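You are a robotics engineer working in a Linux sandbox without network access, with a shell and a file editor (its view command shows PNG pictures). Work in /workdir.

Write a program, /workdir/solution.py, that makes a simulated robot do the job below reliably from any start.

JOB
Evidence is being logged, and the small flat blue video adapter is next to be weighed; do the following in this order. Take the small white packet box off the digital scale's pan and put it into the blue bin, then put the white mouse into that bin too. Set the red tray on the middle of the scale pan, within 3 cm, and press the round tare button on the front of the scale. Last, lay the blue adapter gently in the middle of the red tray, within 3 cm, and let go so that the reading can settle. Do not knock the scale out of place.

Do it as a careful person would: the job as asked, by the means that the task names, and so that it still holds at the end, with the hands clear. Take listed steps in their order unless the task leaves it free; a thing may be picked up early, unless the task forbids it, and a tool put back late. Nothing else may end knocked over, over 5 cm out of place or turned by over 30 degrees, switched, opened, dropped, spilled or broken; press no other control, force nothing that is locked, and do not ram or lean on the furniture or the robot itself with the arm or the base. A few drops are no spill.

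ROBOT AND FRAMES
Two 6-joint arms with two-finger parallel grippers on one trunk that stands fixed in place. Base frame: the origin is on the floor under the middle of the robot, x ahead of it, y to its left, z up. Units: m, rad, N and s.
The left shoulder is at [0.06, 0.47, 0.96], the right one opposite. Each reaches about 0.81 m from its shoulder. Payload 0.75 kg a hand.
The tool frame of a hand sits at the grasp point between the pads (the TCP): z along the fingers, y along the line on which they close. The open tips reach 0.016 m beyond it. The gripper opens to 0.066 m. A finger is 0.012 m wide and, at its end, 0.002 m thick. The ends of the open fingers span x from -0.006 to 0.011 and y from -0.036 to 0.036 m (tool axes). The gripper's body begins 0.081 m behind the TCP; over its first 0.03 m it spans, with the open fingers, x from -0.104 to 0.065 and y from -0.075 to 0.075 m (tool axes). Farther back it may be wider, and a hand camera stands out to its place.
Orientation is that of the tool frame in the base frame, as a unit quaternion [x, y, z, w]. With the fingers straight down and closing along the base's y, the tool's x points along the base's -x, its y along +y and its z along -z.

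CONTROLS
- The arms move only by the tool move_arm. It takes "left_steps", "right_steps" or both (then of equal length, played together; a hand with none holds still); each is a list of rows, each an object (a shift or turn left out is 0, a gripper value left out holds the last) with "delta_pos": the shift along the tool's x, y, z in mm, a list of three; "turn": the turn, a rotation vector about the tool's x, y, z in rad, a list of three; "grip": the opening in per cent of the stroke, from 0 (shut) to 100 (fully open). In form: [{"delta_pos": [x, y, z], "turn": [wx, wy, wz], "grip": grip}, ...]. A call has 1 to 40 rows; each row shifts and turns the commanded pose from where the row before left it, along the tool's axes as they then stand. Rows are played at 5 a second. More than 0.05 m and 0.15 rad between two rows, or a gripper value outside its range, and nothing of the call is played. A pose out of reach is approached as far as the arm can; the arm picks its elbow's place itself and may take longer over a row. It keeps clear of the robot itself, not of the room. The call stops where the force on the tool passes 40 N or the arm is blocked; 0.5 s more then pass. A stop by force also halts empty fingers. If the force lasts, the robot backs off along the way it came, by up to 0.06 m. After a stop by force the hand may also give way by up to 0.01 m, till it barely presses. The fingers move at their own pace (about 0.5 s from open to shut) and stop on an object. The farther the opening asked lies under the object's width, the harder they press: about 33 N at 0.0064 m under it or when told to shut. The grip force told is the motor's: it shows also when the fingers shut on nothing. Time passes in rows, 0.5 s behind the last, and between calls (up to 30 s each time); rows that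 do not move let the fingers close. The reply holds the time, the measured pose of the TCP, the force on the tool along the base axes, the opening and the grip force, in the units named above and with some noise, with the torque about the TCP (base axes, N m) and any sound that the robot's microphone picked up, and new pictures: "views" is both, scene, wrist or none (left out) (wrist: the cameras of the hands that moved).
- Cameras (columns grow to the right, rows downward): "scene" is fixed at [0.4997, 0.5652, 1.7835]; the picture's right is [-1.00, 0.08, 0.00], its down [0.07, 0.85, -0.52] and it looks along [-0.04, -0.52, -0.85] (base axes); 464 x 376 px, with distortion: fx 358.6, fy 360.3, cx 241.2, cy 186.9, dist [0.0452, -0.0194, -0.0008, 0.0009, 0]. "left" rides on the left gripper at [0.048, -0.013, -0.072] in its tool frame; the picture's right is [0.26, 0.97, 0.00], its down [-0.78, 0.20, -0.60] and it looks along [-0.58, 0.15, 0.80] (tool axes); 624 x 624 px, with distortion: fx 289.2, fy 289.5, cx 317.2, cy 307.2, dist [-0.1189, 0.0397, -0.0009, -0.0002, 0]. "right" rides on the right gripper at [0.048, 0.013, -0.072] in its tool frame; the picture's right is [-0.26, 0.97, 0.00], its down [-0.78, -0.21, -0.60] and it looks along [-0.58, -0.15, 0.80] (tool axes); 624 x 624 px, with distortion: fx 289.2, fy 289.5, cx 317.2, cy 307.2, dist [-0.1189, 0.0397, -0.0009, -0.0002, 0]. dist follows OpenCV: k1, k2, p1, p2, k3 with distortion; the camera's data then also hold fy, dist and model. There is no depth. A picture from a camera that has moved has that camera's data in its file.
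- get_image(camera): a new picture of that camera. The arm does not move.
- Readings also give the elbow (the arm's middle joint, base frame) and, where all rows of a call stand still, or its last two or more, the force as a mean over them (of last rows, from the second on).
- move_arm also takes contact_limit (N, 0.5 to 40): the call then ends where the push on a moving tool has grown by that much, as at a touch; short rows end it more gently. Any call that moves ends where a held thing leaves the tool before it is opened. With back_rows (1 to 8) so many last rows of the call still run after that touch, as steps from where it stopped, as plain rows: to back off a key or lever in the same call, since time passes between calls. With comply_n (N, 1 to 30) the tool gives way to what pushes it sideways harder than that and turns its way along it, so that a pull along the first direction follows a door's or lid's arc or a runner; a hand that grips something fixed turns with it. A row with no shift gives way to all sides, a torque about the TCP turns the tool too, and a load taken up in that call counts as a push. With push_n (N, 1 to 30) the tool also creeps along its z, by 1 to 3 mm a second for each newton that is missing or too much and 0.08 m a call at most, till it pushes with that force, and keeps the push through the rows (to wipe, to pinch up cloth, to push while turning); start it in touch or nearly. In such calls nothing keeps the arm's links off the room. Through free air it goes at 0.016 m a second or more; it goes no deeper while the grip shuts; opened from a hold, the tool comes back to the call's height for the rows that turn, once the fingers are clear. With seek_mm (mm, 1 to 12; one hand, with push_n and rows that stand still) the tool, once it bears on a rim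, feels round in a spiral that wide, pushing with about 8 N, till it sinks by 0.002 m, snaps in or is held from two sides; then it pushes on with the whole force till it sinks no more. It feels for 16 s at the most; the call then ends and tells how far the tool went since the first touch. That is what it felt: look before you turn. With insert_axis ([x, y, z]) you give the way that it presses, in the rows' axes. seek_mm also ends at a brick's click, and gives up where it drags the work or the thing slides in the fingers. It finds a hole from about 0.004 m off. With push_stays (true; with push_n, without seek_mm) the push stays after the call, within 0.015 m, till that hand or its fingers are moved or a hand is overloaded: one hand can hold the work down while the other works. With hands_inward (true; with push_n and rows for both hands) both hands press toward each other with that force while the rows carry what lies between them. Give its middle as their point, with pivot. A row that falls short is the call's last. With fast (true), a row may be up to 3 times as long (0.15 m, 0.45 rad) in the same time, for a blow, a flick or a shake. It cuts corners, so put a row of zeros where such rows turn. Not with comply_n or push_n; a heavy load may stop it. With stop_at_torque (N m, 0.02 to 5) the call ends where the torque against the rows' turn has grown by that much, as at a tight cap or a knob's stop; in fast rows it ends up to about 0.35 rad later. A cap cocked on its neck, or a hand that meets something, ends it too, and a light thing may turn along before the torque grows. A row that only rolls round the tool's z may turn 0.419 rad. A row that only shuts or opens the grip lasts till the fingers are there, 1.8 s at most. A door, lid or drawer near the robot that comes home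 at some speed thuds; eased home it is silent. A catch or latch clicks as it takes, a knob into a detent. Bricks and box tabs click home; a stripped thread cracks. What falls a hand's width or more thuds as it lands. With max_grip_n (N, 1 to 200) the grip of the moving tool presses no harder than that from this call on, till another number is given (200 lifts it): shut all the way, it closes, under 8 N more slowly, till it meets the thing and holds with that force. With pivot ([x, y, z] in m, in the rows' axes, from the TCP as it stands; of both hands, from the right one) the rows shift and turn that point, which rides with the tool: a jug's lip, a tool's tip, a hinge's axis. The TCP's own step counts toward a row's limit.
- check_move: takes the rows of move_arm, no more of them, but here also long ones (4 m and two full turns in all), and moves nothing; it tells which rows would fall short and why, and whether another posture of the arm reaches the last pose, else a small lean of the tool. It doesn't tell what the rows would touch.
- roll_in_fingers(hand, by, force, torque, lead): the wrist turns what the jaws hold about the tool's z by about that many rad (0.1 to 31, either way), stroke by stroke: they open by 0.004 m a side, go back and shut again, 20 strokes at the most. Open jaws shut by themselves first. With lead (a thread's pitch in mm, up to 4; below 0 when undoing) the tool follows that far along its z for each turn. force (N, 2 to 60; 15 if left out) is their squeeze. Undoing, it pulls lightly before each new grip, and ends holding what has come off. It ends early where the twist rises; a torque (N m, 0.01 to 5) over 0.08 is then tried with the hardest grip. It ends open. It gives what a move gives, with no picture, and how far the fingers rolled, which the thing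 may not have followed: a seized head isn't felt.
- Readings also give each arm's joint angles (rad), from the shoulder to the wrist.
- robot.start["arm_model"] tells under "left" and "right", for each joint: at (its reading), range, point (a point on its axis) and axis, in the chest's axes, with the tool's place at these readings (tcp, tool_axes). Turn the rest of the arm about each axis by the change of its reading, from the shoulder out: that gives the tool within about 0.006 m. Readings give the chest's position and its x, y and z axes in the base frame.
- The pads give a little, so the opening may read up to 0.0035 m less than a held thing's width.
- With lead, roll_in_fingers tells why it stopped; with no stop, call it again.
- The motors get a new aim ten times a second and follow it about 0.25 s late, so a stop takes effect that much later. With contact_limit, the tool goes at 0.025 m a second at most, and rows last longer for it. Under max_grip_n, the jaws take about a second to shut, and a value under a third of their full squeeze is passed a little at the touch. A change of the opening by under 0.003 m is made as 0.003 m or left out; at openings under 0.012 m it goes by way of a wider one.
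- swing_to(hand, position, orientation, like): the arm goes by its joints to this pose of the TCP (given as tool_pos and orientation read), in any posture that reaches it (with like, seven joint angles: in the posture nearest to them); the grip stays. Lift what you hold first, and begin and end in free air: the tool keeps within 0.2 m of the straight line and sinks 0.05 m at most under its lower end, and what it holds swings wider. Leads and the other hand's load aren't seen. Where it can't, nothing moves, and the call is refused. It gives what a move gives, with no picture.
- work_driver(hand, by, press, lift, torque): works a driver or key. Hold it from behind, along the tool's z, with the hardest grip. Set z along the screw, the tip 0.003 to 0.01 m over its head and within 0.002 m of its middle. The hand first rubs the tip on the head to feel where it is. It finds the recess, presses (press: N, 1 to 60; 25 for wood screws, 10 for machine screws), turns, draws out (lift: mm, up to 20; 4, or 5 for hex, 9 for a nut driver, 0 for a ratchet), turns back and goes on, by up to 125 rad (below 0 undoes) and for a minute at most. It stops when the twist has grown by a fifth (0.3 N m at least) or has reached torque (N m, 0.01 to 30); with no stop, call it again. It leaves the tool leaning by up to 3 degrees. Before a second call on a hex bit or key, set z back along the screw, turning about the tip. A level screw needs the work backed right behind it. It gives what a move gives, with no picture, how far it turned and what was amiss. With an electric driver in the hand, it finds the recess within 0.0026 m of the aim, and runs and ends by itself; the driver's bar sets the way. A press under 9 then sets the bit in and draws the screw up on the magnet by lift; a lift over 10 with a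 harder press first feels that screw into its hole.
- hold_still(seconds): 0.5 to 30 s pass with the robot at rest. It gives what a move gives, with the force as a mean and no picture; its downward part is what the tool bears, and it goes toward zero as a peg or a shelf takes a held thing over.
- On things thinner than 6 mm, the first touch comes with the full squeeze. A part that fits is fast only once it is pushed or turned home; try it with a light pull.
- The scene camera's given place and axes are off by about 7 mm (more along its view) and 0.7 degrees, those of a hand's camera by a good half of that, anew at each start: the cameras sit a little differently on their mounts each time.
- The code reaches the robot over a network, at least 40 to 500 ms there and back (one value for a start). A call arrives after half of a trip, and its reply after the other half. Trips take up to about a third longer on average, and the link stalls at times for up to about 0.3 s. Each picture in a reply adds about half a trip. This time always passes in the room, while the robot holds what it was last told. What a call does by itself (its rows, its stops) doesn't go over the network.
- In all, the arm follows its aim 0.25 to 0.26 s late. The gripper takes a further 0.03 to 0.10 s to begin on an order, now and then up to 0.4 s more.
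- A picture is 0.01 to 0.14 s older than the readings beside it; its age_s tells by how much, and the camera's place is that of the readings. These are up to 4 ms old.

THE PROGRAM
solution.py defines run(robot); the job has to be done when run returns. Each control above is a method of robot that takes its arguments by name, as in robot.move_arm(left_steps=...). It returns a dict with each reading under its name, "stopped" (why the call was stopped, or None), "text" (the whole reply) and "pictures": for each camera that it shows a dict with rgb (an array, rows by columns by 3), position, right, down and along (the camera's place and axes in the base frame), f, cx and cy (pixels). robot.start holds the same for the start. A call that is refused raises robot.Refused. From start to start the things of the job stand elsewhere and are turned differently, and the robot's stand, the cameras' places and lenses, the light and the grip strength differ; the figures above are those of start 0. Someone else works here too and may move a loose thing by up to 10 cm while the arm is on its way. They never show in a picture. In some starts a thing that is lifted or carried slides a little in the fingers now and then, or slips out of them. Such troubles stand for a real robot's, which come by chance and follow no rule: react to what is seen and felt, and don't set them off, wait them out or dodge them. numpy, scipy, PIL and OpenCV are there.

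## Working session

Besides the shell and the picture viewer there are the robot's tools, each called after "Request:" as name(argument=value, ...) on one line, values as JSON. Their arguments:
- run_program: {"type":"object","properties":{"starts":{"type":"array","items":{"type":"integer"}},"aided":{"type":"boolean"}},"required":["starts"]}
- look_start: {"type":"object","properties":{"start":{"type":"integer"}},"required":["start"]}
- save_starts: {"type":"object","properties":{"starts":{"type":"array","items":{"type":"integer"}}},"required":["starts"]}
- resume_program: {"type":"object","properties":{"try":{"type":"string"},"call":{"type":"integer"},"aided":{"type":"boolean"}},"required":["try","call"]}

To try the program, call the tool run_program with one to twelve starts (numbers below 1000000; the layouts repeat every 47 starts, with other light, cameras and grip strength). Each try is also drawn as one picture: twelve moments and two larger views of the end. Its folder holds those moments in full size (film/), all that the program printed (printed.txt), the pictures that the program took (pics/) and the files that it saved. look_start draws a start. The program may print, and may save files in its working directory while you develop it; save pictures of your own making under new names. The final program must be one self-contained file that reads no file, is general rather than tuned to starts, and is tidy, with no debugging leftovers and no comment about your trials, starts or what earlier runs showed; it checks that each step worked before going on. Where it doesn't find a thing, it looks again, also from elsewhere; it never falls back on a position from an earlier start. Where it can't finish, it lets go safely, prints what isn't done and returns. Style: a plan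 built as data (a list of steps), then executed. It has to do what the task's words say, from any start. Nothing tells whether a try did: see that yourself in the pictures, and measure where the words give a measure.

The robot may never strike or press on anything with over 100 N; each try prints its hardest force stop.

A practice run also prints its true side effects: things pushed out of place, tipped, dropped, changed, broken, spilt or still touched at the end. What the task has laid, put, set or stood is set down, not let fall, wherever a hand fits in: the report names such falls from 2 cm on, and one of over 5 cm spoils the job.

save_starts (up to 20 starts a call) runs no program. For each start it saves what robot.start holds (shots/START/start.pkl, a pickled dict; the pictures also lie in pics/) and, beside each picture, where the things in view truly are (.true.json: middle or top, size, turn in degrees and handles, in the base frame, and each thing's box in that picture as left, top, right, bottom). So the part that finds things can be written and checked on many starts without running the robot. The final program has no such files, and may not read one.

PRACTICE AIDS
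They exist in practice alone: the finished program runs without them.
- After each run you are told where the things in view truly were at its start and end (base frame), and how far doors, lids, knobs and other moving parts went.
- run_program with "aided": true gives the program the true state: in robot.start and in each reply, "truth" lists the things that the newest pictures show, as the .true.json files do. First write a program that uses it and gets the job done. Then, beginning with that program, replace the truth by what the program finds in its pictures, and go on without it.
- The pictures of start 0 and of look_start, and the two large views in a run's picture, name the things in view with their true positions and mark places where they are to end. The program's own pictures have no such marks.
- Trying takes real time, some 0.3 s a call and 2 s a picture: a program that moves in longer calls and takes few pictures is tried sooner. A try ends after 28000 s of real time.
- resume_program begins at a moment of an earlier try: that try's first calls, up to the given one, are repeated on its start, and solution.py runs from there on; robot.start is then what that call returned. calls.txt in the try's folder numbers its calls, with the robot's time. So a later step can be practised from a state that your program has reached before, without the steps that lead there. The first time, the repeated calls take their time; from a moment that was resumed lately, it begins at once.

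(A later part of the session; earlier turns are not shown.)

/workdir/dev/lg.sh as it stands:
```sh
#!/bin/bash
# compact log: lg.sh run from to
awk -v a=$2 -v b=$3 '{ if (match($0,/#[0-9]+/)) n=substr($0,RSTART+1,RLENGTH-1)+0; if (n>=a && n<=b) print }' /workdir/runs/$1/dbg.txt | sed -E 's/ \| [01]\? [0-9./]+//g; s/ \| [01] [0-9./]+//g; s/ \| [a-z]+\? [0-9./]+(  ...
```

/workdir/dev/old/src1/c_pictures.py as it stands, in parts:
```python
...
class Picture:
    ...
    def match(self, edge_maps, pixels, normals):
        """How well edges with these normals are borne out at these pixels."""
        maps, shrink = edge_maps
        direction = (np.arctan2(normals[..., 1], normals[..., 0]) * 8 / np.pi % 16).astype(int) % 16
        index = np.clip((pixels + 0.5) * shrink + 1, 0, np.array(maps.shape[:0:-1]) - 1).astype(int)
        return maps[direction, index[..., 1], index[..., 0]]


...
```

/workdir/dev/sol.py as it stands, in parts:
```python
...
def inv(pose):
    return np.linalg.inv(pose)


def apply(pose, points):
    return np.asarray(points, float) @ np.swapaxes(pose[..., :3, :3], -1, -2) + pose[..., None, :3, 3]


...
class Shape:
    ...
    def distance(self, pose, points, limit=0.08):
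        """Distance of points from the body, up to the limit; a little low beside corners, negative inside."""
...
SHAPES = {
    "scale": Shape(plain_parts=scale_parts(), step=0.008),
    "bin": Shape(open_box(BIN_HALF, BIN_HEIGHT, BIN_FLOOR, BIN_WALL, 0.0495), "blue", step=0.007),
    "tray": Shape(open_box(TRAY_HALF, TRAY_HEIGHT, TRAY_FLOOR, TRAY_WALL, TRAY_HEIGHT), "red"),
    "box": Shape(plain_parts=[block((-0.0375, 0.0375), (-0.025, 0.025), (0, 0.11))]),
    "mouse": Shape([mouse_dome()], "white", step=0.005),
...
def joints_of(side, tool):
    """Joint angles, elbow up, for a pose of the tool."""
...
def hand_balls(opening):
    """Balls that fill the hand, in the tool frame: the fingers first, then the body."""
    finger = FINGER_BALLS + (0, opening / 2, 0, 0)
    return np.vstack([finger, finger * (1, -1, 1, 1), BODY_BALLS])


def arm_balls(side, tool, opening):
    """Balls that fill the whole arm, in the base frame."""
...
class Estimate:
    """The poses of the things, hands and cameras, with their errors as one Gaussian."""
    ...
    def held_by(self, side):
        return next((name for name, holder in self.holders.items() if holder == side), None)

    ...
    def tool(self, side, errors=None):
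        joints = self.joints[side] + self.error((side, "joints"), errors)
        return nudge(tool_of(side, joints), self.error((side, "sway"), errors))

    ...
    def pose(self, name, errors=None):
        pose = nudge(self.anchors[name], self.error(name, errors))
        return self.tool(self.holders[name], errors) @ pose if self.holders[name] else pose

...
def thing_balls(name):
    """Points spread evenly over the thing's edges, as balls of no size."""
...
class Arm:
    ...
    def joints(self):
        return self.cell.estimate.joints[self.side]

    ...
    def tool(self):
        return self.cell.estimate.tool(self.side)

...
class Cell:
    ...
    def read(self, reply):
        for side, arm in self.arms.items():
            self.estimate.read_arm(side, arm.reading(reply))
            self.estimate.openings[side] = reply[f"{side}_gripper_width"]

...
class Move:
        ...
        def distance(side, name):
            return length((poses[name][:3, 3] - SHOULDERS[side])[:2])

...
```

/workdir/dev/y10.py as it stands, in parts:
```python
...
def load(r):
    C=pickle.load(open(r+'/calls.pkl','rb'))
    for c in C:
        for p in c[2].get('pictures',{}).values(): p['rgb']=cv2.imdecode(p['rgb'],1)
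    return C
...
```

```bash
cd /workdir; grep -n SETBACK runs/014_start6/dbg.txt; bash dev/lg.sh 014_start6 0 48 250
```

```text
83:SETBACK the right arm was stopped
95:SETBACK the bin is not where it was
116:SETBACK the box is not where it was
#0 look scene ['scale', 'box'] 4.2s | sca 0.98/1.0 (2 3 -0 y-0) | box 1.00/1.0 (2 2 -0 y1)
 #1 t8 l n13 to [0.3 0.48 1.12] err [ 0.5 -1.3 -0.7] 0.5 F[9.0,-0.9,7.4] w66.0 b-5/3 e1.74
 #2 t11 r n12 to [ 0.31 -0.38 1.12] err [-0.6 -0.2 -1.5] 0.3 F[9.4,4.7,9.2] w66.0 b-0/-4 e1.70
#3 look scene [] 0.4s | sca 0.98/1.0 (2 3 -0 y0) | box 1.00/1.0 (2 2 -0 y1)
#4 look right ['bin', 'tray', 'mouse'] 8.3s | tra 1.00/1.0 (4 1 0 y0) | mou 1.00/1.0 (3 5 1 y2)
#5 look left ['adapter'] 1.8s | sca 0.82/0.4 (-1 3 -0 y0) | ada 0.99/1.0 (10 4 -0 y-1)
#6 look scene ['bin'] 1.3s | sca 0.98/1.0 (0 3 -0 y0) | box 1.00/1.0 (-0 2 -0 y2) | tra 1.00/0.9 (3 1 0 y0) | mou 0.92/1.0 (-0 4 1 y1) | ada 0.58/0.8 (11 4 -0 y-1) | bin 0.91/0.8 (2 3 -0 y0)
 #7 t28 r n14 to [ 0.59 -0.217 1.038] err [ 0.8 0.6 -2. ] 0.2 F[-24.6,-8.4,-8.8] w66.0 b-4/-3 e0.73
#8 look right ['bin'] 3.5s | sca 1.00/0.4 (-0 3 -0 y0) | bin 0.76/0.8 (3 1 0 y1)
 #9 t35 r n12 to [ 0.344 -0.118 1.104] err [ 0.5 -0.8 -1.5] 0.3 F[-13.6,-18.1,-13.4] w66.0 b-1/-12 e0.75
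#10 look right ['mouse'] 1.0s | sca 1.00/0.4 (1 4 -0 y0) | box 1.00/0.6 (1 4 0 y1) | tra 1.00/0.6 (5 3 0 y0) | mou 1.00/1.0 (3 3 1 y1) | bin 1.00/0.7 (4 4 -0 y1)
plan r:box>bin r:mouse>bin cost 1997.2 tilt 70 target [ 0.688 -0.101 0.855] lean 9 9.1s
plan l:box>scale r:box>bin r:mouse>bin cost 21.4 tilt 45 target [0.504 0.078 0.948] lean 2 50.7s
 #11 t68 r n11 to [ 0.31 -0.38 1.12] err [0.6 1.4 3.5] 0.4 F[8.7,5.0,9.3] w66.0 b-1/-4 e1.69
 #12 t73 l n18 to [0.491 0.094 1.072] err [0.8 5.5 3.1] 0.6 F[10.2,-12.9,6.5] w66.0 b6/-0 e0.97
#13 look left ['box'] 1.4s | sca 0.98/0.6 (2 3 -0 y0) | box 1.00/1.0 (3 2 0 y0) | bin 1.00/0.3 (5 2 -0 y1) | 0! 0.12/1.0
 #14 t76 l n2 to [0.493 0.093 1.072] err [-0. -1. -7.4] 0.5 F[-11.1,15.5,-5.9] w66.0 b-2/-9 e0.95
 #15 t77 l n1 to [0.493 0.093 1.072] err [-0.2 -1. 1. ] 0.4 F[0.9,-1.3,-7.4] w66.0 b-3/-4 e0.94
 #16 t78 l n3 to [0.514 0.092 1.05 ] err [1.2 0.2 0.2] 0.2 F[-12.8,14.0,-3.5] w66.0 b-3/-4 e0.92
#17 look left ['box'] 1.4s | sca 0.98/0.5 (2 3 0 y0) | box 1.00/1.0 (3 2 0 y0) | bin 1.00/0.3 (4 3 -0 y1) | 0! 0.14/1.0
 #18 t81 l n1 to [0.518 0.092 1.045] err [-0.4 0.1 -1. ] 0.4 F[-14.3,15.5,-3.8] w66.0 b-5/-3 e0.92
 #19 t83 l n7 to [0.538 0.092 1.025] err [ 0.5 -0.1 -0.3] 0.3 F[-14.2,15.4,-4.6] w66.0 b-7/-3 e0.89
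 #20 grip 0 -> 49.3 force 12.0
 #21 t86 l n5 to [0.515 0.092 1.051] err [-0.5 0.4 -5.4] 0.9 F[16.9,-18.3,1.8] w49.3 b-9/-10 e0.93
#22 look left [] 0.6s | sca 0.97/0.4 (2 2 0 y0) | box 0.77/1.0 (4 3 18 y2 t1/0) | bin 1.00/0.3 (4 3 -0 y1)
plan l:box>scale r:box>bin r:mouse>bin cost 14.1 tilt 90 target [0.494 0.057 0.945] lean 0 12.8s
 #24 t110 l n24 to [0.465 0.098 1.135] err [ 1.1 2.5 -0.7] 1.1 F[-11.9,6.9,-5.6] w49.3 b-0/-20 e0.49
#25 look left ['scale'] 0.9s | box 0.76/0.9 (3 -3 26 y3 t7/8) | bin 1.00/0.6 (5 2 -0 y1)
#26 look scene ['scale'] 0.7s | sca 0.98/0.9 (2 2 0 y0) | box 0.95/0.8 (5 -10 21 y2 t11/8) | tra 1.00/0.9 (6 0 0 y0) | mou 0.92/1.0 (2 2 1 y1) | ada 0.99/0.7 (2 1 -0 y-1) | bin 0.91/0.8 (5 2 -0 y0)
 #27 t114 l n5 to [0.483 0.095 1.133] err [ 3. -2.2 -2.5] 0.7 F[6.7,-4.3,6.9] w49.3 b-9/-12 e0.56
 #28 t116 l n5 to [0.499 0.088 1.083] err [ 0.1 -0.1 2.9] 0.1 F[1.9,0.4,4.2] w49.3 b-10/0 e0.63
 #29 t118 l n4 to [0.499 0.088 1.043] err [-0.3 0.5 4.3] 1.2 F[24.4,-11.7,6.0] w49.3 b0/-12 e0.80
#30 look left ['scale'] 0.5s | box 0.83/0.9 (5 2 22 y3 t3/3) | mou 0.92/0.4 (2 1 1 y0) | bin 1.00/0.6 (4 2 -0 y1)
 #31 t120 l n2 to [0.499 0.081 1.037] err [0.8 1.9 9.8] 1.1 F[-14.9,10.8,2.5] w49.3 b11/-7 e0.73
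 #32 t121 l n1 to [0.499 0.081 1.037] err [ 1. -0.9 8.7] 1.3 F[9.0,1.1,17.2] w49.3 b23/-7 e0.73
 #33 t122 l n1 to [0.499 0.081 1.037] err [-0. -0.8 8. ] 1.3 F[7.7,-1.4,17.5] w49.3 b34/-6 e0.73
 #34 t125 l n13 to [0.499 0.081 1.019] err [ 0.6 -1.8 18.8] 2.2 F[9.3,-2.1,20.1] w49.3 touch b0/0 e0.77
 #35 grip 62 -> 62.2 force 0.0
 #36 t130 l n11 to [0.472 0.094 1.145] err [ 2.1 -0.6 -0.9] 0.5 F[26.3,-13.5,9.6] w62.2 b-12/12 e0.55
#37 look left ['box'] 0.7s | box 1.00/0.5 (4 1 -0 y2) | tra 0.90/0.6 (5 -0 1 y-0) | mou 0.85/0.9 (3 -0 1 y1) | bin 0.99/0.5 (4 2 -0 y1)
plan r:box>bin r:mouse>bin cost 28.8 tilt 54 target [ 0.667 -0.099 0.845] lean 1 23.3s
plan l:box>scale r:box>bin r:mouse>bin cost 19.6 tilt 45 target [0.495 0.092 0.945] lean 1 51.2s
 #38 t162 l n5 to [0.501 0.103 1.075] err [-1.5 0.2 -3.3] 0.9 F[-23.3,11.5,-8.8] w66.0 b-13/5 e0.57
#39 look left ['box'] 0.9s | box 1.00/1.0 (3 1 -0 y1) | mou 0.88/0.6 (3 -1 1 y1) | bin 0.99/0.6 (5 2 -0 y1)
 #40 t165 l n1 to [0.499 0.103 1.075] err [-0.4 -0.5 1.9] 0.7 F[-7.4,2.8,0.8] w66.0 b-6/-3 e0.56
 #41 t167 l n3 to [0.5 0.083 1.052] err [ 0.8 -0.4 -2.6] 0.5 F[-23.2,14.1,-6.6] w66.0 b-12/1 e0.56
#42 look left ['box'] 0.8s | box 1.00/0.9 (3 1 0 y1) | mou 0.96/0.3 (3 -1 1 y1) | bin 1.00/0.6 (4 2 -0 y1)
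 #43 t169 l n1 to [0.499 0.078 1.046] err [ 1.1 -0.2 -2.4] 0.5 F[23.3,-12.3,6.6] w66.0 b-16/-1 e0.58
 #44 t171 l n7 to [0.495 0.061 1.025] err [-0.4 0.6 5. ] 0.6 F[0.7,1.0,5.3] w66.0 b-9/3 e0.61
 #45 grip 0 -> 49.3 force 12.4
 #46 t175 l n5 to [0.5 0.084 1.057] err [ 0.9 1.2 -2.7] 0.3 F[-0.2,-1.8,-9.8] w49.3 b-7/-9 e0.57
#47 look left [] 0.5s | box 1.00/0.7 (3 1 -1 y-1 t1/0) | bin 1.00/0.3 (5 2 -0 y1)
plan l:box>scale r:box>bin r:mouse>bin cost 15.9 tilt 90 target [0.5 0.059 0.945] lean 0 12.3s
 #48 t191 l n7 to [0.467 0.084 1.14 ] err [0.6 0.7 1.3] 0.2 F[8.9,-5.4,-3.4] w49.3 b-4/-9 e0.56
```

```bash
cd /workdir/runs/014_start6; python3 -c "
import cv2,numpy as np
ims=[cv2.imread('v%03d.jpg'%n) for n in (5,17,22,25,30,47)]
cv2.imwrite('/tmp/m.png',np.vstack([np.hstack(ims[:3]),np.hstack(ims[3:])]))"; cd /workdir;  bash dev/lg.sh 014_start6 49 125 250
```

```text
#49 look left ['scale'] 0.4s | box 1.00/0.7 (3 0 0 y-1 t0/1) | bin 0.98/0.3 (5 2 -0 y1)
#50 look scene ['scale'] 0.7s | sca 0.98/0.9 (3 2 -0 y0) | box 0.99/0.8 (3 1 0 y-1 t1/1) | tra 1.00/0.9 (6 -0 0 y0) | mou 0.91/1.0 (2 1 1 y1) | ada 0.99/0.7 (1 -0 -0 y-1) | bin 0.91/0.8 (5 2 -0 y0)
 #51 t194 l n1 to [0.469 0.083 1.138] err [-1.4 -0.6 0.1] 0.5 F[-8.3,5.3,-3.1] w49.3 b-5/-8 e0.56
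 #52 t197 l n5 to [0.494 0.068 1.088] err [ 0.3 -1.3 -3.6] 0.6 F[-23.5,14.1,-10.0] w49.3 b-15/0 e0.55
 #53 t198 l n4 to [0.501 0.063 1.048] err [-0.6 0.6 1.4] 0.2 F[3.7,-2.0,5.5] w49.3 b-10/-3 e0.67
#54 look left ['scale'] 0.6s | box 0.99/0.7 (3 1 1 y-1 t0/0) | mou 0.97/0.5 (2 0 1 y1) | bin 1.00/0.3 (5 2 -0 y0)
 #55 t200 l n1 to [0.501 0.063 1.044] err [ 0.2 0.2 -0.3] 0.3 F[-1.5,1.7,2.5] w49.3 b-7/-11 e0.68
 #56 t203 l n9 to [0.501 0.063 1.026] err [ 1.4 -2.3 6.4] 1.0 F[18.3,-8.1,14.5] w49.3 touch b-7/-11 e0.72
 #57 grip 62 -> 62.2 force 0.1
 #58 t209 l n11 to [0.468 0.082 1.147] err [ 0.2 -2. 2.7] 0.4 F[-1.1,-0.6,-8.9] w62.2 b-19/1 e0.51
#59 look left ['box'] 0.8s | box 0.99/0.6 (3 3 0 y1) | tra 0.98/0.8 (5 -1 0 y1) | mou 0.93/1.0 (3 -1 1 y1) | bin 0.99/0.5 (5 1 -0 y1)
plan r:box>bin r:mouse>bin cost 20.6 tilt 60 target [ 0.69 -0.103 0.847] lean 1 22.8s
 #60 t241 l n21 to [0.3 0.48 1.12] err [ 0.3 -0.6 2.6] 1.3 F[-8.1,0.2,-9.4] w66.0 b-7/-2 e1.75
 #62 t251 r n17 to [0.496 0.018 1.097] err [ 5.5 0.2 -8.3] 0.6 F[10.2,6.5,7.0] w66.0 b-13/8 e0.52
 #63 t253 r n1 to [0.496 0.018 1.097] err [-0.8 0.2 -1.4] 0.4 F[13.5,9.4,7.4] w66.0 b-15/10 e0.54
#64 look right ['box'] 0.7s | sca 0.96/0.4 (3 2 -0 y0) | box 0.98/0.6 (3 3 0 y0)
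 #65 t255 r n1 to [0.496 0.018 1.097] err [-0.5 -0.7 -1.7] 0.4 F[15.3,11.2,7.6] w66.0 b-15/7 e0.54
 #66 t257 r n3 to [0.502 0.029 1.069] err [ 1.9 -1.3 0. ] 0.5 F[6.4,3.9,6.5] w66.0 b-12/2 e0.56
#67 look right ['box'] 1.0s | sca 0.95/0.3 (3 2 -0 y0) | box 1.00/0.7 (3 2 0 y0)
 #68 t260 r n1 to [0.502 0.031 1.062] err [-0.2 -0.4 2.6] 0.1 F[0.4,-1.4,0.2] w66.0 b-12/11 e0.57
 #69 t262 r n8 to [0.502 0.038 1.035] err [-0.5 -0.7 -0.3] 0.4 F[5.1,3.0,6.3] w66.0 b-5/-1 e0.64
 #70 grip 0 -> 49.3 force 12.5
 #71 t266 r n5 to [0.501 0.028 1.068] err [ 0.3 0.6 -7. ] 0.8 F[-0.7,-0.2,-9.6] w49.3 b-12/-5 e0.59
#72 look right [] 0.6s | sca 0.96/0.3 (3 2 0 y0) | box 1.00/0.7 (4 2 0 y-0 t0/0)
plan r:box>bin r:mouse>bin cost 16.3 tilt 90 target [ 0.688 -0.099 0.844] lean 0 18.5s
 #73 t293 r n24 to [ 0.578 -0.106 0.994] err [ 0.7 2.5 26.4] 2.5 F[1.7,4.2,16.7] w49.3 b0/7 e1.10
 #74 t294 r n1 to [ 0.578 -0.106 0.994] err [ 0.7 2.3 23.2] 2.3 F[2.8,6.8,19.9] w49.6 b12/19 e1.10
 #75 t296 r n4 to [ 0.578 -0.106 1.063] err [-0. -1.2 -8.4] 0.9 F[-0.8,-1.9,-10.9] w49.3 b-7/-8 e0.98
SETBACK the right arm was stopped
 #76 t301 r n21 to [ 0.31 -0.38 1.12] err [-1.9 -0.6 2.6] 0.6 F[9.6,5.5,6.3] w49.3 b1/-7 e1.70
 #77 t306 l n21 to [ 0.526 -0.022 1.035] err [-1.8 -1.7 -0.5] 0.6 F[-16.5,18.1,-4.5] w66.0 b-11/9 e0.71
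#78 look left ['bin'] 1.9s | tra 1.00/0.7 (5 -2 1 y0) | bin 0.91/1.0 (5 2 -0 y1) | 1! 0.12/1.0
 #79 t314 l n21 to [0.3 0.48 1.12] err [ 0.8 -2.5 -2.9] 0.9 F[1.4,-0.3,-7.3] w66.0 b-2/-3 e1.76
plan r:box>bin r:mouse>bin cost 16.6 tilt 90 target [ 0.689 -0.103 0.844] lean 0 17.2s
 #80 t337 r n23 to [ 0.578 -0.111 0.993] err [ 2.9 2.6 24.3] 2.9 F[5.0,7.9,19.6] w49.3 b13/5 e1.13
 #81 t338 r n1 to [ 0.578 -0.111 0.993] err [-0.2 2.8 20.2] 2.0 F[-0.3,2.4,20.3] w49.6 b25/17 e1.13
 #82 t339 r n1 to [ 0.578 -0.111 0.993] err [-2.6 2.8 8.8] 0.8 F[-5.2,-0.2,19.6] w50.0 b37/21 e1.14
 #83 t340 r n1 to [ 0.578 -0.111 0.993] err [ -1.3 -5.3 -35.7] 3.6 F[-2.3,4.3,6.4] w49.3 b25/9 e1.17
#84 look right ['bin'] 2.1s | bin! 0.07/0.4 (-36 1 -0 y5)
#85 look scene ['bin'] 1.2s | sca 0.99/0.9 (2 2 -0 y0) | box 0.87/0.8 (24 11 -15 y-2 t9/44) | tra 1.00/0.9 (5 -1 0 y0) | mou 0.94/0.9 (2 0 1 y1) | ada 0.98/0.7 (1 -1 -0 y-1) | bin! -0.11/0.6 (-35 1 -0 y5)
SETBACK the bin is not where it was
 #87 t356 r n35 to [ 0.31 -0.38 1.12] err [ 3.6 -2.6 -10. ] 2.6 F[9.9,2.3,8.7] w49.0 b13/4 e1.70
 #88 t361 l n22 to [ 0.528 -0.043 1.005] err [ 3.8 2.3 -3.9] 0.3 F[-19.2,20.0,-4.9] w66.0 b-9/1 e0.71
#89 look left ['bin'] 2.4s | tra 1.00/0.8 (4 -1 0 y0) | bin 0.92/1.0 (3 3 0 y1) | 1! 0.19/1.0
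 #90 t369 l n22 to [0.3 0.48 1.12] err [ 1.4 -1.5 0.5] 0.5 F[3.7,-1.8,-6.8] w66.0 b-4/-0 e1.74
plan r:box>bin r:mouse>bin cost 54.2 tilt 90 target [ 0.726 -0.109 0.853] lean 7 25.2s
plan r:box>bin r:mouse>bin cost 40.3 tilt 90 target [ 0.715 -0.113 0.853] lean 9 21.6s
plan r:box>scale r:box>bin r:mouse>bin cost 28.7 tilt 90 target [0.538 0.082 0.946] lean 1 43.0s
 #91 t407 r n25 to [0.519 0.037 1.128] err [ 2. 2.5 -20.7] 2.1 F[-11.4,-11.5,-5.4] w49.0 b1/3 e0.58
 #92 t408 r n1 to [0.519 0.037 1.128] err [ 1.7 2.7 -7.2] 0.5 F[6.9,5.6,-5.4] w49.0 b-10/-2 e0.58
#93 look right ['scale'] 5.9s
#94 look scene ['scale'] 1.0s | sca 0.97/0.8 (2 2 0 y1) | box 0.77/0.4 (-8 8 -7 y7 t8/52) | tra 1.00/0.9 (5 -1 0 y0) | mou 0.96/1.0 (2 1 1 y1) | ada 0.98/0.7 (1 -1 -0 y-2) | bin 0.95/0.8 (5 2 -0 y-0)
 #96 t425 r n4 to [0.511 0.03 1.134] err [ 2.1 -1. -4.8] 1.0 F[-13.3,-13.4,-8.4] w49.0 b-22/10 e0.11
 #97 t428 r n5 to [0.529 0.049 1.084] err [-0.8 0.5 2.4] 0.5 F[-8.1,-7.7,-3.0] w49.0 b-11/-2 e0.18
 #98 t432 r n4 to [0.54 0.061 1.044] err [-0.2 1. -1. ] 0.6 F[3.9,4.4,4.1] w49.0 b-23/10 e0.15
#99 look right ['scale'] 4.0s | sca 0.73/0.4 (2 2 -0 y0) | box! 0.15/0.6 (-6 6 3 y6 t1/41)
 #100 t438 r n1 to [0.542 0.063 1.036] err [ 1. -0.3 3.6] 1.1 F[19.8,18.5,9.6] w49.3 b-11/-2 e0.21
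 #101 t442 r n11 to [0.545 0.066 1.018] err [ 0.5 -1.3 21.1] 2.1 F[-8.1,-7.6,8.6] w49.0 touch b-11/-2 e0.23
 #102 grip 62 -> 62.2 force 0.6
 #104 t454 r n11 to [0.511 0.028 1.15 ] err [ 1.9 -1.9 -2.7] 0.7 F[7.2,6.1,4.9] w62.2 b-4/-14 e0.20
#105 look right ['box'] 2.1s | sca 0.97/0.6 (3 2 -0 y1) | box! 0.17/0.6 (26 31 18 y-7 t0/90)
SETBACK the box is not where it was
 #107 t472 r n22 to [ 0.31 -0.38 1.12] err [1.5 2.9 3.4] 0.2 F[-8.3,-1.4,-8.8] w66.0 b-9/-2 e1.68
 #108 t475 l n14 to [0.434 0.149 1.16 ] err [ 3.7 3.1 -3.5] 0.2 F[-14.0,12.9,-14.9] w66.0 b-1/-12 e0.73
#109 look left ['box'] 4.9s | sca 1.00/0.4 (3 2 -0 y0) | box 1.00/0.9 (4 1 0 y76 t90/90) | tra 1.00/0.7 (5 -0 0 y1) | mou 0.97/1.0 (3 0 1 y-0) | bin 0.99/0.5 (5 2 0 y0)
plan r:box>bin r:mouse>bin cost 186.8 tilt 45 target [ 0.667 -0.205 0.896] lean 90 25.8s
plan l:box>scale r:box>bin r:mouse>bin cost 1581.5 tilt 69 target [0.582 0.094 0.983] lean 89 14.8s
 #110 t509 l n14 to [0.3 0.48 1.12] err [ 0.7 -2.5 1.6] 0.3 F[11.0,-0.2,6.8] w66.0 b-5/-1 e1.73
 #111 t514 r n17 to [0.482 0.007 1.046] err [-1.4 -0.6 13.3] 1.2 F[11.8,13.8,6.6] w66.0 b3/2 e0.89
 #112 t515 r n1 to [0.482 0.007 1.046] err [ 0.2 2. -7. ] 0.6 F[-0.2,1.2,5.7] w66.0 b-9/4 e0.89
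 #113 t516 r n1 to [0.482 0.007 1.046] err [ 0.5 -1.7 -0.8] 0.2 F[17.5,19.9,4.8] w66.0 b-5/-5 e0.91
#114 look right ['box'] 1.0s | sca 0.97/0.6 (2 2 0 y0) | box 0.99/1.0 (4 3 0 y85 t90/90) | bin 1.00/0.4 (6 3 -0 y0)
 #115 t518 r n1 to [0.482 0.009 1.046] err [ 0.8 -1.8 4.2] 0.6 F[-10.6,-12.1,-7.1] w66.0 b4/-11 e0.90
 #116 t519 r n3 to [0.495 0.026 1.025] err [ 0.7 2.2 -5. ] 0.5 F[-16.6,-18.6,-5.3] w66.0 b-8/1 e0.79
#117 look right ['box'] 1.1s | sca 0.98/0.5 (2 2 0 y0) | box 1.00/0.9 (4 4 0 y83 t90/90) | bin 0.98/0.4 (5 3 0 y-0)
 #118 t522 r n1 to [0.498 0.03 1.02 ] err [-0.2 -0.3 -2. ] 0.4 F[-15.2,-20.1,-4.5] w66.0 b-10/1 e0.78
 #119 t524 r n7 to [0.511 0.045 1. ] err [-0.8 -0.4 1.6] 0.2 F[-18.3,-22.1,-7.2] w66.0 b-6/-1 e0.67
 #120 grip 0 -> 49.3 force 12.1
 #121 t528 r n5 to [0.495 0.026 1.027] err [-0.3 -0.8 -4.5] 0.5 F[19.4,23.3,3.3] w49.3 b-7/-12 e0.82
#122 look right [] 0.7s | sca 0.96/0.4 (2 2 0 y1) | box 0.98/0.7 (5 4 -1 y-44 t90/90) | bin 0.99/0.5 (5 3 -0 y-0)
plan r:box>bin r:mouse>bin cost 53.3 tilt 90 target [ 0.671 -0.119 0.898] lean 81 19.3s
 #123 t555 r n14 to [ 0.686 -0.12 1.032] err [ 0.3 -0.7 -0.2] 0.5 F[-10.0,-5.9,-0.9] w49.3 b-18/-0 e0.48
#124 look right ['bin'] 0.6s | box 1.00/0.8 (5 2 1 y-2 t81/99)
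#125 look scene ['bin'] 1.1s | sca 0.98/0.8 (2 2 0 y1) | box 0.98/0.4 (4 2 1 y-2 t81/99) | tra 1.00/0.9 (6 -1 0 y0) | mou 0.65/0.2 (2 0 1 y-0) | ada 0.98/0.8 (1 -1 -0 y-2) | bin 0.92/0.4 (5 2 -0 y-0)
```

View /tmp/m.png

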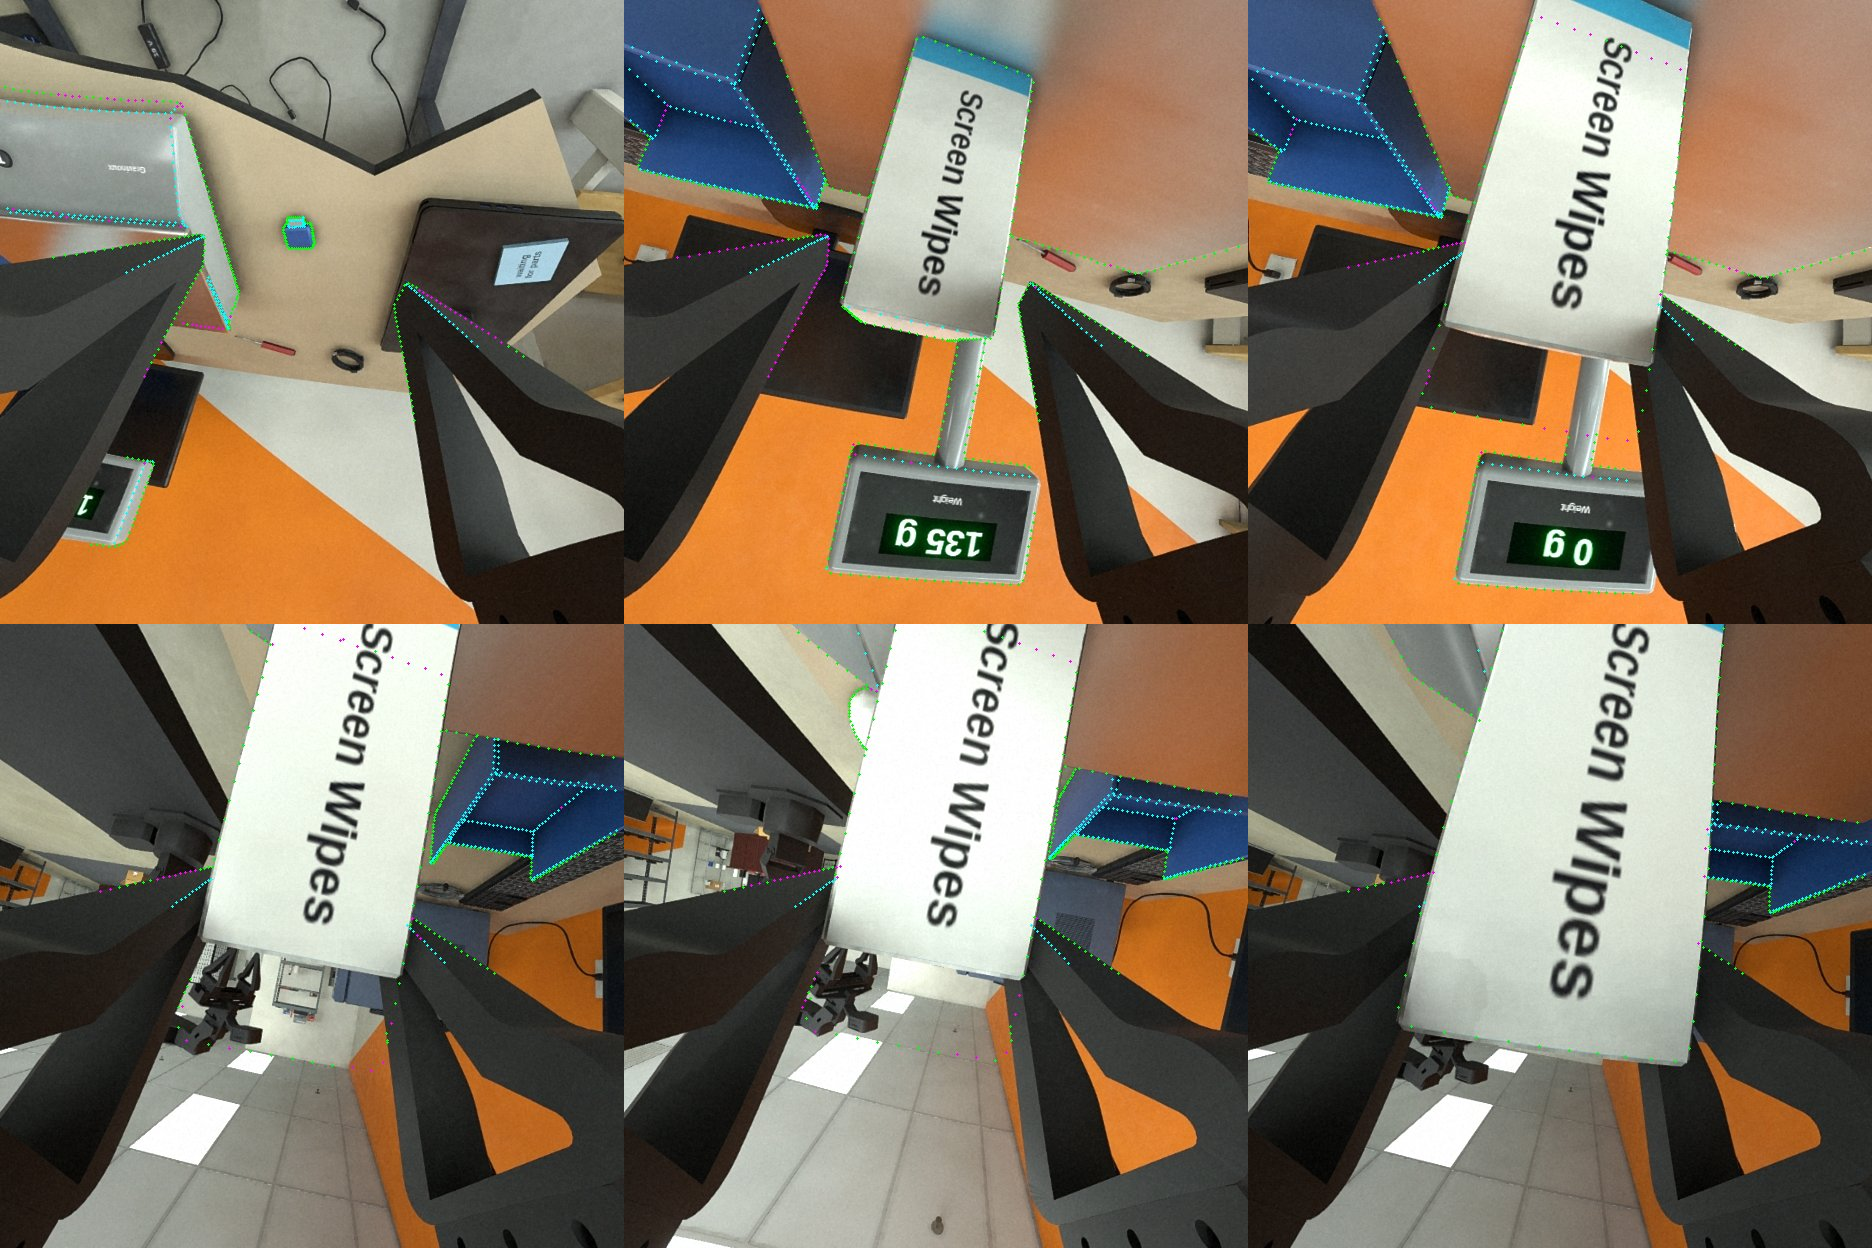

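```bash
cd /workdir/dev; cat > z1.py <<'EOF'
from y10 import *
import sys
r='../runs/'+sys.argv[1];n0=int(sys.argv[2]);side=sys.argv[3]
C=load(r);S=pickle.load(open(r+'/studies.pkl','rb'))
st=[s for s in S if s[0]>n0][0];e=Estimate();e.__dict__=st[3]
print(st[0],e.holders)
for n in e.anchors: print(n,e.pose(n)[:3,3],np.degrees(np.arctan2(e.pose(n)[1,0],e.pose(n)[0,0])))
for i in range(n0,n0+int(sys.argv[4])):
    if C[i][0]!='move_arm': continue
    e.joints[side]=joints_of(side,read(C[i][2],side));tool=e.tool(side);load_=e.held_by(side)
    print(i,'tool',tool[:3,3],'z',tool[:3,2],'x',tool[:3,0],'joints',e.joints[side])
    balls=hand_balls(C[i][2][side+'_gripper_width']);P=apply(tool,balls[:,:3])
    A=arm_balls(side,tool,0.05)[-16:]
    for n in e.anchors:
        if e.holders[n]: continue
        d=SHAPES[n].distance(e.pose(n),P)-balls[:,3]
        o='   %s hand %.3f at %s'%(n,d.min(),balls[d.argmin()])
        o+=' arm %.3f'%(SHAPES[n].distance(e.pose(n),A[:,:3])-A[:,3]).min()
        if load_:
            Q=apply(e.pose(load_),SHAPES[load_].points);d2=SHAPES[n].distance(e.pose(n),Q);o+=' load %.3f at %s'%(d2.min(),apply(inv(e.pose(n)),Q[d2.argmin()][None])[0])
            B=apply(e.pose(load_),thing_balls(load_)[:,:3]);o+=' balls %.3f'%SHAPES[n].distance(e.pose(n),B).min()
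            o+=' rev %.3f'%SHAPES[load_].distance(e.pose(load_),apply(e.pose(n),SHAPES[n].points)).min()
        if n in('bin','scale'): print(o)
EOF
python3 z1.py 014_start6 73 right 2;  python3 z1.py 014_start6 80 right 4
```

```text
78 {'scale': None, 'box': 'right', 'tray': None, 'mouse': None, 'adapter': None, 'bin': None}
scale [0.563 0.162 0.84 ] 0.3876352937650923
box [ 0.27  -0.399  1.04 ] -155.32471887448997
tray [ 0.493 -0.284  0.84 ] 0.5312648342155754
mouse [ 0.383 -0.137  0.84 ] -173.19134315260897
adapter [0.523 0.427 0.84 ] -80.92382765623746
bin [ 0.691 -0.143  0.84 ] 3.598689045574588
73 tool [ 0.579 -0.104  1.021] z [ 0.873  0.07  -0.482] x [-0.482 -0.026 -0.876] joints [ 0.806  0.722  1.097 -1.103  0.714  1.379]
   scale hand 0.032 at [ 0.     0.    -0.135  0.048] arm 0.040 load 0.077 at [ 0.072 -0.236  0.096] balls 0.077 rev 0.075
   bin hand 0.032 at [ 0.     0.    -0.135  0.048] arm 0.040 load 0.002 at [-0.082  0.022  0.092] balls 0.002 rev 0.002
74 tool [ 0.579 -0.104  1.017] z [ 0.869  0.077 -0.488] x [-0.488 -0.022 -0.873] joints [ 0.802  0.722  1.104 -1.097  0.703  1.381]
   scale hand 0.032 at [ 0.     0.    -0.135  0.048] arm 0.040 load 0.077 at [ 0.071 -0.236  0.092] balls 0.077 rev 0.074
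   bin hand 0.032 at [ 0.     0.    -0.135  0.048] arm 0.040 load -0.002 at [-0.083  0.022  0.088] balls 0.003 rev -0.002
84 {'scale': None, 'box': 'right', 'tray': None, 'mouse': None, 'adapter': None, 'bin': None}
scale [0.562 0.162 0.84 ] 0.4545074897011399
box [ 0.591 -0.117  0.868] -177.31341762909747
tray [ 0.493 -0.286  0.84 ] 0.37391040533036446
mouse [ 0.382 -0.137  0.84 ] -173.16425504849903
adapter [0.523 0.427 0.84 ] -80.89411858769905
bin [ 0.691 -0.142  0.84 ] 3.8564883193824375
80 tool [ 0.581 -0.108  1.017] z [ 0.877  0.08  -0.474] x [-0.473 -0.033 -0.881] joints [ 0.794  0.714  1.128 -1.134  0.682  1.403]
   scale hand 0.032 at [ 0.     0.    -0.135  0.048] arm 0.040 load 0.080 at [ 0.078 -0.288  0.09 ] balls 0.080 rev 0.079
   bin hand 0.032 at [ 0.     0.    -0.135  0.048] arm 0.040 load -0.001 at [-0.084  0.017  0.089] balls -0.001 rev -0.001
81 tool [ 0.578 -0.108  1.013] z [ 0.868  0.077 -0.49 ] x [-0.49  -0.017 -0.871] joints [ 0.797  0.713  1.133 -1.112  0.688  1.407]
   scale hand 0.032 at [ 0.     0.    -0.135  0.048] arm 0.040 load 0.080 at [ 0.073 -0.287  0.085] balls 0.080 rev 0.078
   bin hand 0.032 at [ 0.     0.    -0.135  0.048] arm 0.040 load -0.001 at [-0.084  0.019  0.084] balls 0.004 rev -0.005
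82 tool [ 0.575 -0.108  1.002] z [ 0.859  0.068 -0.507] x [-0.507 -0.022 -0.862] joints [ 0.801  0.724  1.142 -1.107  0.694  1.412]
   scale hand 0.032 at [ 0.     0.    -0.135  0.048] arm 0.040 load 0.080 at [ 0.069 -0.288  0.072] balls 0.080 rev 0.079
   bin hand 0.032 at [ 0.     0.    -0.135  0.048] arm 0.040 load -0.001 at [-0.084  0.068  0.074] balls 0.007 rev -0.017
83 tool [ 0.577 -0.116  0.957] z [ 0.825  0.036 -0.563] x [-0.562 -0.038 -0.826] joints [ 0.787  0.778  1.165 -1.09   0.686  1.423]
   scale hand 0.032 at [ 0.     0.    -0.135  0.048] arm 0.040 load 0.080 at [ 0.064 -0.3    0.025] balls 0.080 rev 0.080
   bin hand 0.016 at [0.004 0.027 0.013 0.003] arm 0.040 load -0.001 at [-0.084  0.057  0.026] balls 0.002 rev -0.024
```

```bash
cd /workdir/dev; cat > z2.py <<'EOF'
import re,glob,numpy as np
rows=[]
for f in sorted(glob.glob('../runs/01[234]*/dbg.txt')):
    for l in open(f):
        m=re.match(r'\s+#(\d+) t\d+ (\w) n(\d+) to \[(.*?)\] err \[(.*?)\] ([\d.]+) F\[(.*?)\] w([\d.]+)( touch)?(?: b\S+ e([\d.]+))?',l)
        if m and not m[9]:
            e=np.array(m[5].split(),float);F=np.array(m[7].split(','),float)
            rows.append((f[8:-8],int(m[1]),int(m[3]),e,F,float(m[10] or -1),float(m[4].split()[2])))
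print(len(rows))
for r in rows:
    if r[3][2]>9 or np.hypot(*r[3][:2])>11 or r[4][2]>14.5: print(*r)
EOF
python3 z2.py
```

```text
2117
012_start0 86 11 [-1.5 -0.7 19.4] [-20.1 -13.3  -8.4] -1.0 0.979
012_start0 111 12 [ 1.  -2.7  9.7] [ 6.   6.8 -4.2] -1.0 1.082
012_start31 51 1 [-0.1  1.8 14.6] [3.1 1.5 5. ] -1.0 0.991
012_start45 71 1 [3.1 3.5 8.6] [-3.8  2.6 20.4] -1.0 0.863
012_start45 72 1 [3.1 3.5 8.5] [ 1.4 11.8 27.2] -1.0 0.863
012_start45 73 1 [3.1 3.2 8.4] [ 2.   6.2 28.8] -1.0 0.863
012_start45 76 7 [-10.  -12.  -32.7] [ 8.5 10.5 -7.8] -1.0 0.911
012_start45 77 10 [ -4.3  11.2 -20.3] [-20.2 -14.5 -11.1] -1.0 1.081
012_start45 127 14 [-4.4  3.5  9.4] [-14.4  18.1 -17.7] -1.0 1.122
012_start45 155 14 [ 0.3 -0.2 10.1] [-16.   15.3 -11.6] -1.0 1.056
012_start45 183 14 [-3.7  3.7 10. ] [-17.6  18.5 -14.1] -1.0 1.071
012_start45 186 6 [-0.1  1.  11.2] [-19.2  15.9  -9.9] -1.0 1.056
012_start45 210 15 [-3.6  6.  10.8] [-17.1  17.  -15.7] -1.0 1.098
012_start45 213 10 [-0.8 -1.2 10.9] [-22.6  15.3  -9.6] -1.0 1.027
012_start45 237 15 [-3.4  3.2 11. ] [-14.5  19.7 -13.8] -1.0 1.084
012_start45 240 12 [ 0.5 -3.3 10.6] [-21.8  12.7  -7. ] -1.0 1.013
012_start45 264 14 [-3.6  8.3 11.8] [-16.8  18.1 -14.9] -1.0 1.085
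013_start10 70 1 [-1.   0.1 11.4] [ 0.2  1.1 -9.6] -1.0 0.982
013_start10 87 1 [-0.6 -1.5 12.2] [ 1.7 -0.2 -8.8] -1.0 0.983
013_start10 134 1 [ 0.2 -0.4  9.6] [28.2 11.   4.9] -1.0 0.992
013_start11 105 1 [ 1.4  0.1 12.9] [5.1 8.4 7.6] -1.0 1.079
013_start12 126 11 [-4.   2.4 10.8] [-19.4   9.2 -12.4] -1.0 1.077
013_start14 19 5 [-1.  -0.6  9.2] [ 4.8 10.9  4.9] -1.0 1.053
013_start14 80 1 [-1.6  0.8 10.3] [-1.4 -2.8 -0.3] -1.0 1.085
013_start15 24 1 [-0.4 -1.4 16.5] [3.2 1.  4.7] -1.0 1.054
013_start26 30 12 [-3.5  0.1 13. ] [-17.3   9.3 -13.9] -1.0 1.145
013_start26 169 12 [-4.3  1.7 11.9] [-11.1   6.3 -11.7] -1.0 1.075
013_start30 30 11 [-0.4  1.3 12.8] [ 3.5 -3.8 -6.1] -1.0 1.051
013_start45 29 1 [-0.3 -0.5 10.2] [12.  -3.2  7.6] -1.0 1.044
013_start45 54 4 [ 0.5 -0.  17.9] [ 15.6 -12.6   7. ] -1.0 1.041
013_start45 94 5 [ 0.3 -0.7 12.7] [ 6.2 -6.9  5.4] -1.0 0.943
013_start6 42 1 [-0.6  1.1 11.3] [-4.  -2.8 -8.1] -1.0 1.055
013_start6 50 7 [-0.6 -1.8 13.5] [22.3 16.2  7.1] -1.0 1.056
013_start6 76 4 [-0.3 -1.2 15.8] [7.1 3.9 5.1] -1.0 0.917
013_start6 124 68 [-160.8  -38.7  -85.6] [4.7 5.2 6.2] -1.0 1.081
013_start6 125 1 [-159.1  -26.3  -87.7] [7.  7.7 6.7] -1.0 1.081
013_start6 126 4 [ -81.  -114.3  -72.9] [15.8 16.8  3.1] -1.0 1.081
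013_start6 128 21 [-165.8  -39.4  -84.7] [16.8 20.7  4.6] -1.0 1.081
013_start6 129 1 [-163.4  -25.6  -72.6] [4.7 5.2 5.8] -1.0 1.081
013_start6 130 4 [-103.9  -47.9  -74.5] [6.8 7.8 6.9] -1.0 1.066
013_start6 133 25 [-159.   -29.   -93.7] [16.3 21.4  4.9] -1.0 1.081
013_start6 134 1 [-152.2  -22.4  -39.7] [-17.9 -22.1  -9.9] -1.0 1.081
013_start6 135 1 [-144.7  -13.   -78.3] [ 5.9  6.3 -4.7] -1.0 1.081
013_start6 136 4 [-124.7  -46.6  -82.8] [-11.  -14.4  -3.7] -1.0 1.066
013_start6 139 25 [-160.3  -27.2  -90.3] [20.2 27.4  6. ] -1.0 1.08
013_start6 140 1 [-153.5  -20.6  -31.3] [-18.4 -22.9 -11.3] -1.0 1.08
013_start6 141 1 [-146.4  -41.   -35.5] [-16.  -18.5  -6.4] -1.0 1.08
013_start6 142 4 [-119.8  -35.8  -27.1] [11.  14.8  6. ] -1.0 1.064
013_start6 145 24 [-123.9   10.7  -61.7] [16.2 19.5  7.9] -1.0 1.081
013_start6 146 1 [-115.9   13.6  -16.1] [-0.4  0.8  0.7] -1.0 1.081
013_start6 147 1 [-116.4    3.5  -28.3] [-8.1 -9.2 -5.4] -1.0 1.081
013_start6 148 4 [-114.   -32.9  -42. ] [-15.5 -18.3 -10.4] -1.0 1.073
013_start6 150 50 [39.7 17.6  3.9] [-11.6  -6.4  -0.5] -1.0 0.926
013_start6 151 1 [35.9 12.1  3.7] [12.4 10.  -2. ] -1.0 0.926
013_start6 152 4 [ 44.7 -26.2  -4.5] [11.2  7.6 -1.8] -1.0 0.926
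013_start6 153 7 [-35.6 -26.1  -4.7] [-4.1 -1.5 -5.3] -1.0 0.926
013_start6 154 1 [-36.4 -22.7  -3.7] [ 3.2  1.1 -0.1] -1.0 0.926
013_start6 155 4 [-12.4  -6.   -1.3] [7.8 8.8 0.4] -1.0 0.923
013_start6 156 8 [-36.2 -23.5  -4.5] [ 9.3  6.4 -2.8] -1.0 0.926
013_start6 157 1 [-38.2 -21.1  -4.2] [ 5.9  4.9 -1.8] -1.0 0.926
013_start6 158 4 [-18.2  -8.   -2.8] [ 8.1  8.9 -0.3] -1.0 0.924
013_start9 36 11 [-2.   0.6  9.3] [-16.4  -0.2  -6. ] -1.0 1.047
013_start9 80 1 [ 2.1 -0.1 11.4] [ 8.  11.2  8.6] -1.0 1.082
013_start9 87 1 [-0.5  1.2 10.5] [1.9 4.  2.4] -1.0 0.984
014_start18 82 11 [1.  0.5 9.1] [17.7 24.7  6.7] 0.39 1.082
014_start20 88 11 [-0.6  0.4  9.1] [14.5 17.2  3.6] 0.52 1.077
014_start21 14 1 [ 0.8 -2.5 10.3] [ 5.3 14.  -1.2] 0.51 1.054
014_start21 83 1 [-3.3  0.4 18.4] [-1.9 -2.2  2.6] 0.16 1.081
014_start22 76 1 [ 1.6 -0.9 14.2] [-6.1 -6.6 -2.1] 0.4 1.081
014_start34 47 1 [-2.5  3.7 11.4] [9.3 7.3 6.2] 0.59 1.03
014_start34 63 11 [ 1.9  2.8 11.2] [ 7.7  4.3 -5.1] 0.51 1.032
014_start36 17 20 [-5.6 12.4  0.4] [1.1 5.1 6.1] 0.61 1.059
014_start36 27 1 [-0.2 -4.3 23.4] [-2.7 -5.8 -6.3] 0.12 1.029
014_start36 39 3 [-7.  -8.6 18.4] [-17.6  15.5   1.1] 0.69 1.049
014_start36 40 1 [-6.1 -7.4 18.1] [  6.7 -19.7  28.6] 0.69 1.049
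014_start36 42 14 [ 0.3 -1.8 -2.4] [ 22.4 -14.   14.6] 0.71 1.147
014_start36 60 4 [-1.7 -0.5 19.1] [ 4.9  0.8 18.7] 0.65 1.038
014_start36 61 1 [-2.2 -0.5 18.5] [-16.1  12.6   9.4] 0.65 1.038
014_start36 68 4 [ 0.8  0.1 16.4] [15.2 -8.1 21. ] 0.63 1.039
014_start36 69 1 [ 0.8 -0.7 15.2] [16.2 -7.9 24.4] 0.63 1.039
014_start36 76 4 [ 1.5  2.4 14.7] [ 8.  -1.7 15.4] 0.63 1.037
014_start36 77 1 [ 1.5  1.9 14.8] [ 1.6  4.2 13.9] 0.62 1.037
014_start6 31 2 [0.8 1.9 9.8] [-14.9  10.8   2.5] 0.73 1.037
014_start6 32 1 [ 1.  -0.9  8.7] [ 9.   1.1 17.2] 0.73 1.037
014_start6 33 1 [-0.  -0.8  8. ] [ 7.7 -1.4 17.5] 0.73 1.037
014_start6 73 24 [ 0.7  2.5 26.4] [ 1.7  4.2 16.7] 1.1 0.994
014_start6 74 1 [ 0.7  2.3 23.2] [ 2.8  6.8 19.9] 1.1 0.994
014_start6 80 23 [ 2.9  2.6 24.3] [ 5.   7.9 19.6] 1.13 0.993
014_start6 81 1 [-0.2  2.8 20.2] [-0.3  2.4 20.3] 1.13 0.993
014_start6 82 1 [-2.6  2.8  8.8] [-5.2 -0.2 19.6] 1.14 0.993
014_start6 111 17 [-1.4 -0.6 13.3] [11.8 13.8  6.6] 0.89 1.046
014_start6 130 2 [ 3.  -0.8 13.9] [8.  5.3 5.1] 0.57 0.944
014_start6 150 2 [-0.1  1.1  9.5] [ 0.9 -0.2  1.5] 0.49 1.007
014_start6 184 11 [ 1.4 -1.  10.9] [ 6.   7.2 -3.1] 0.42 1.083
014_start9 77 5 [-0.6  2.8 11.8] [-6.9 -8.8 -0.5] 0.45 1.03
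```

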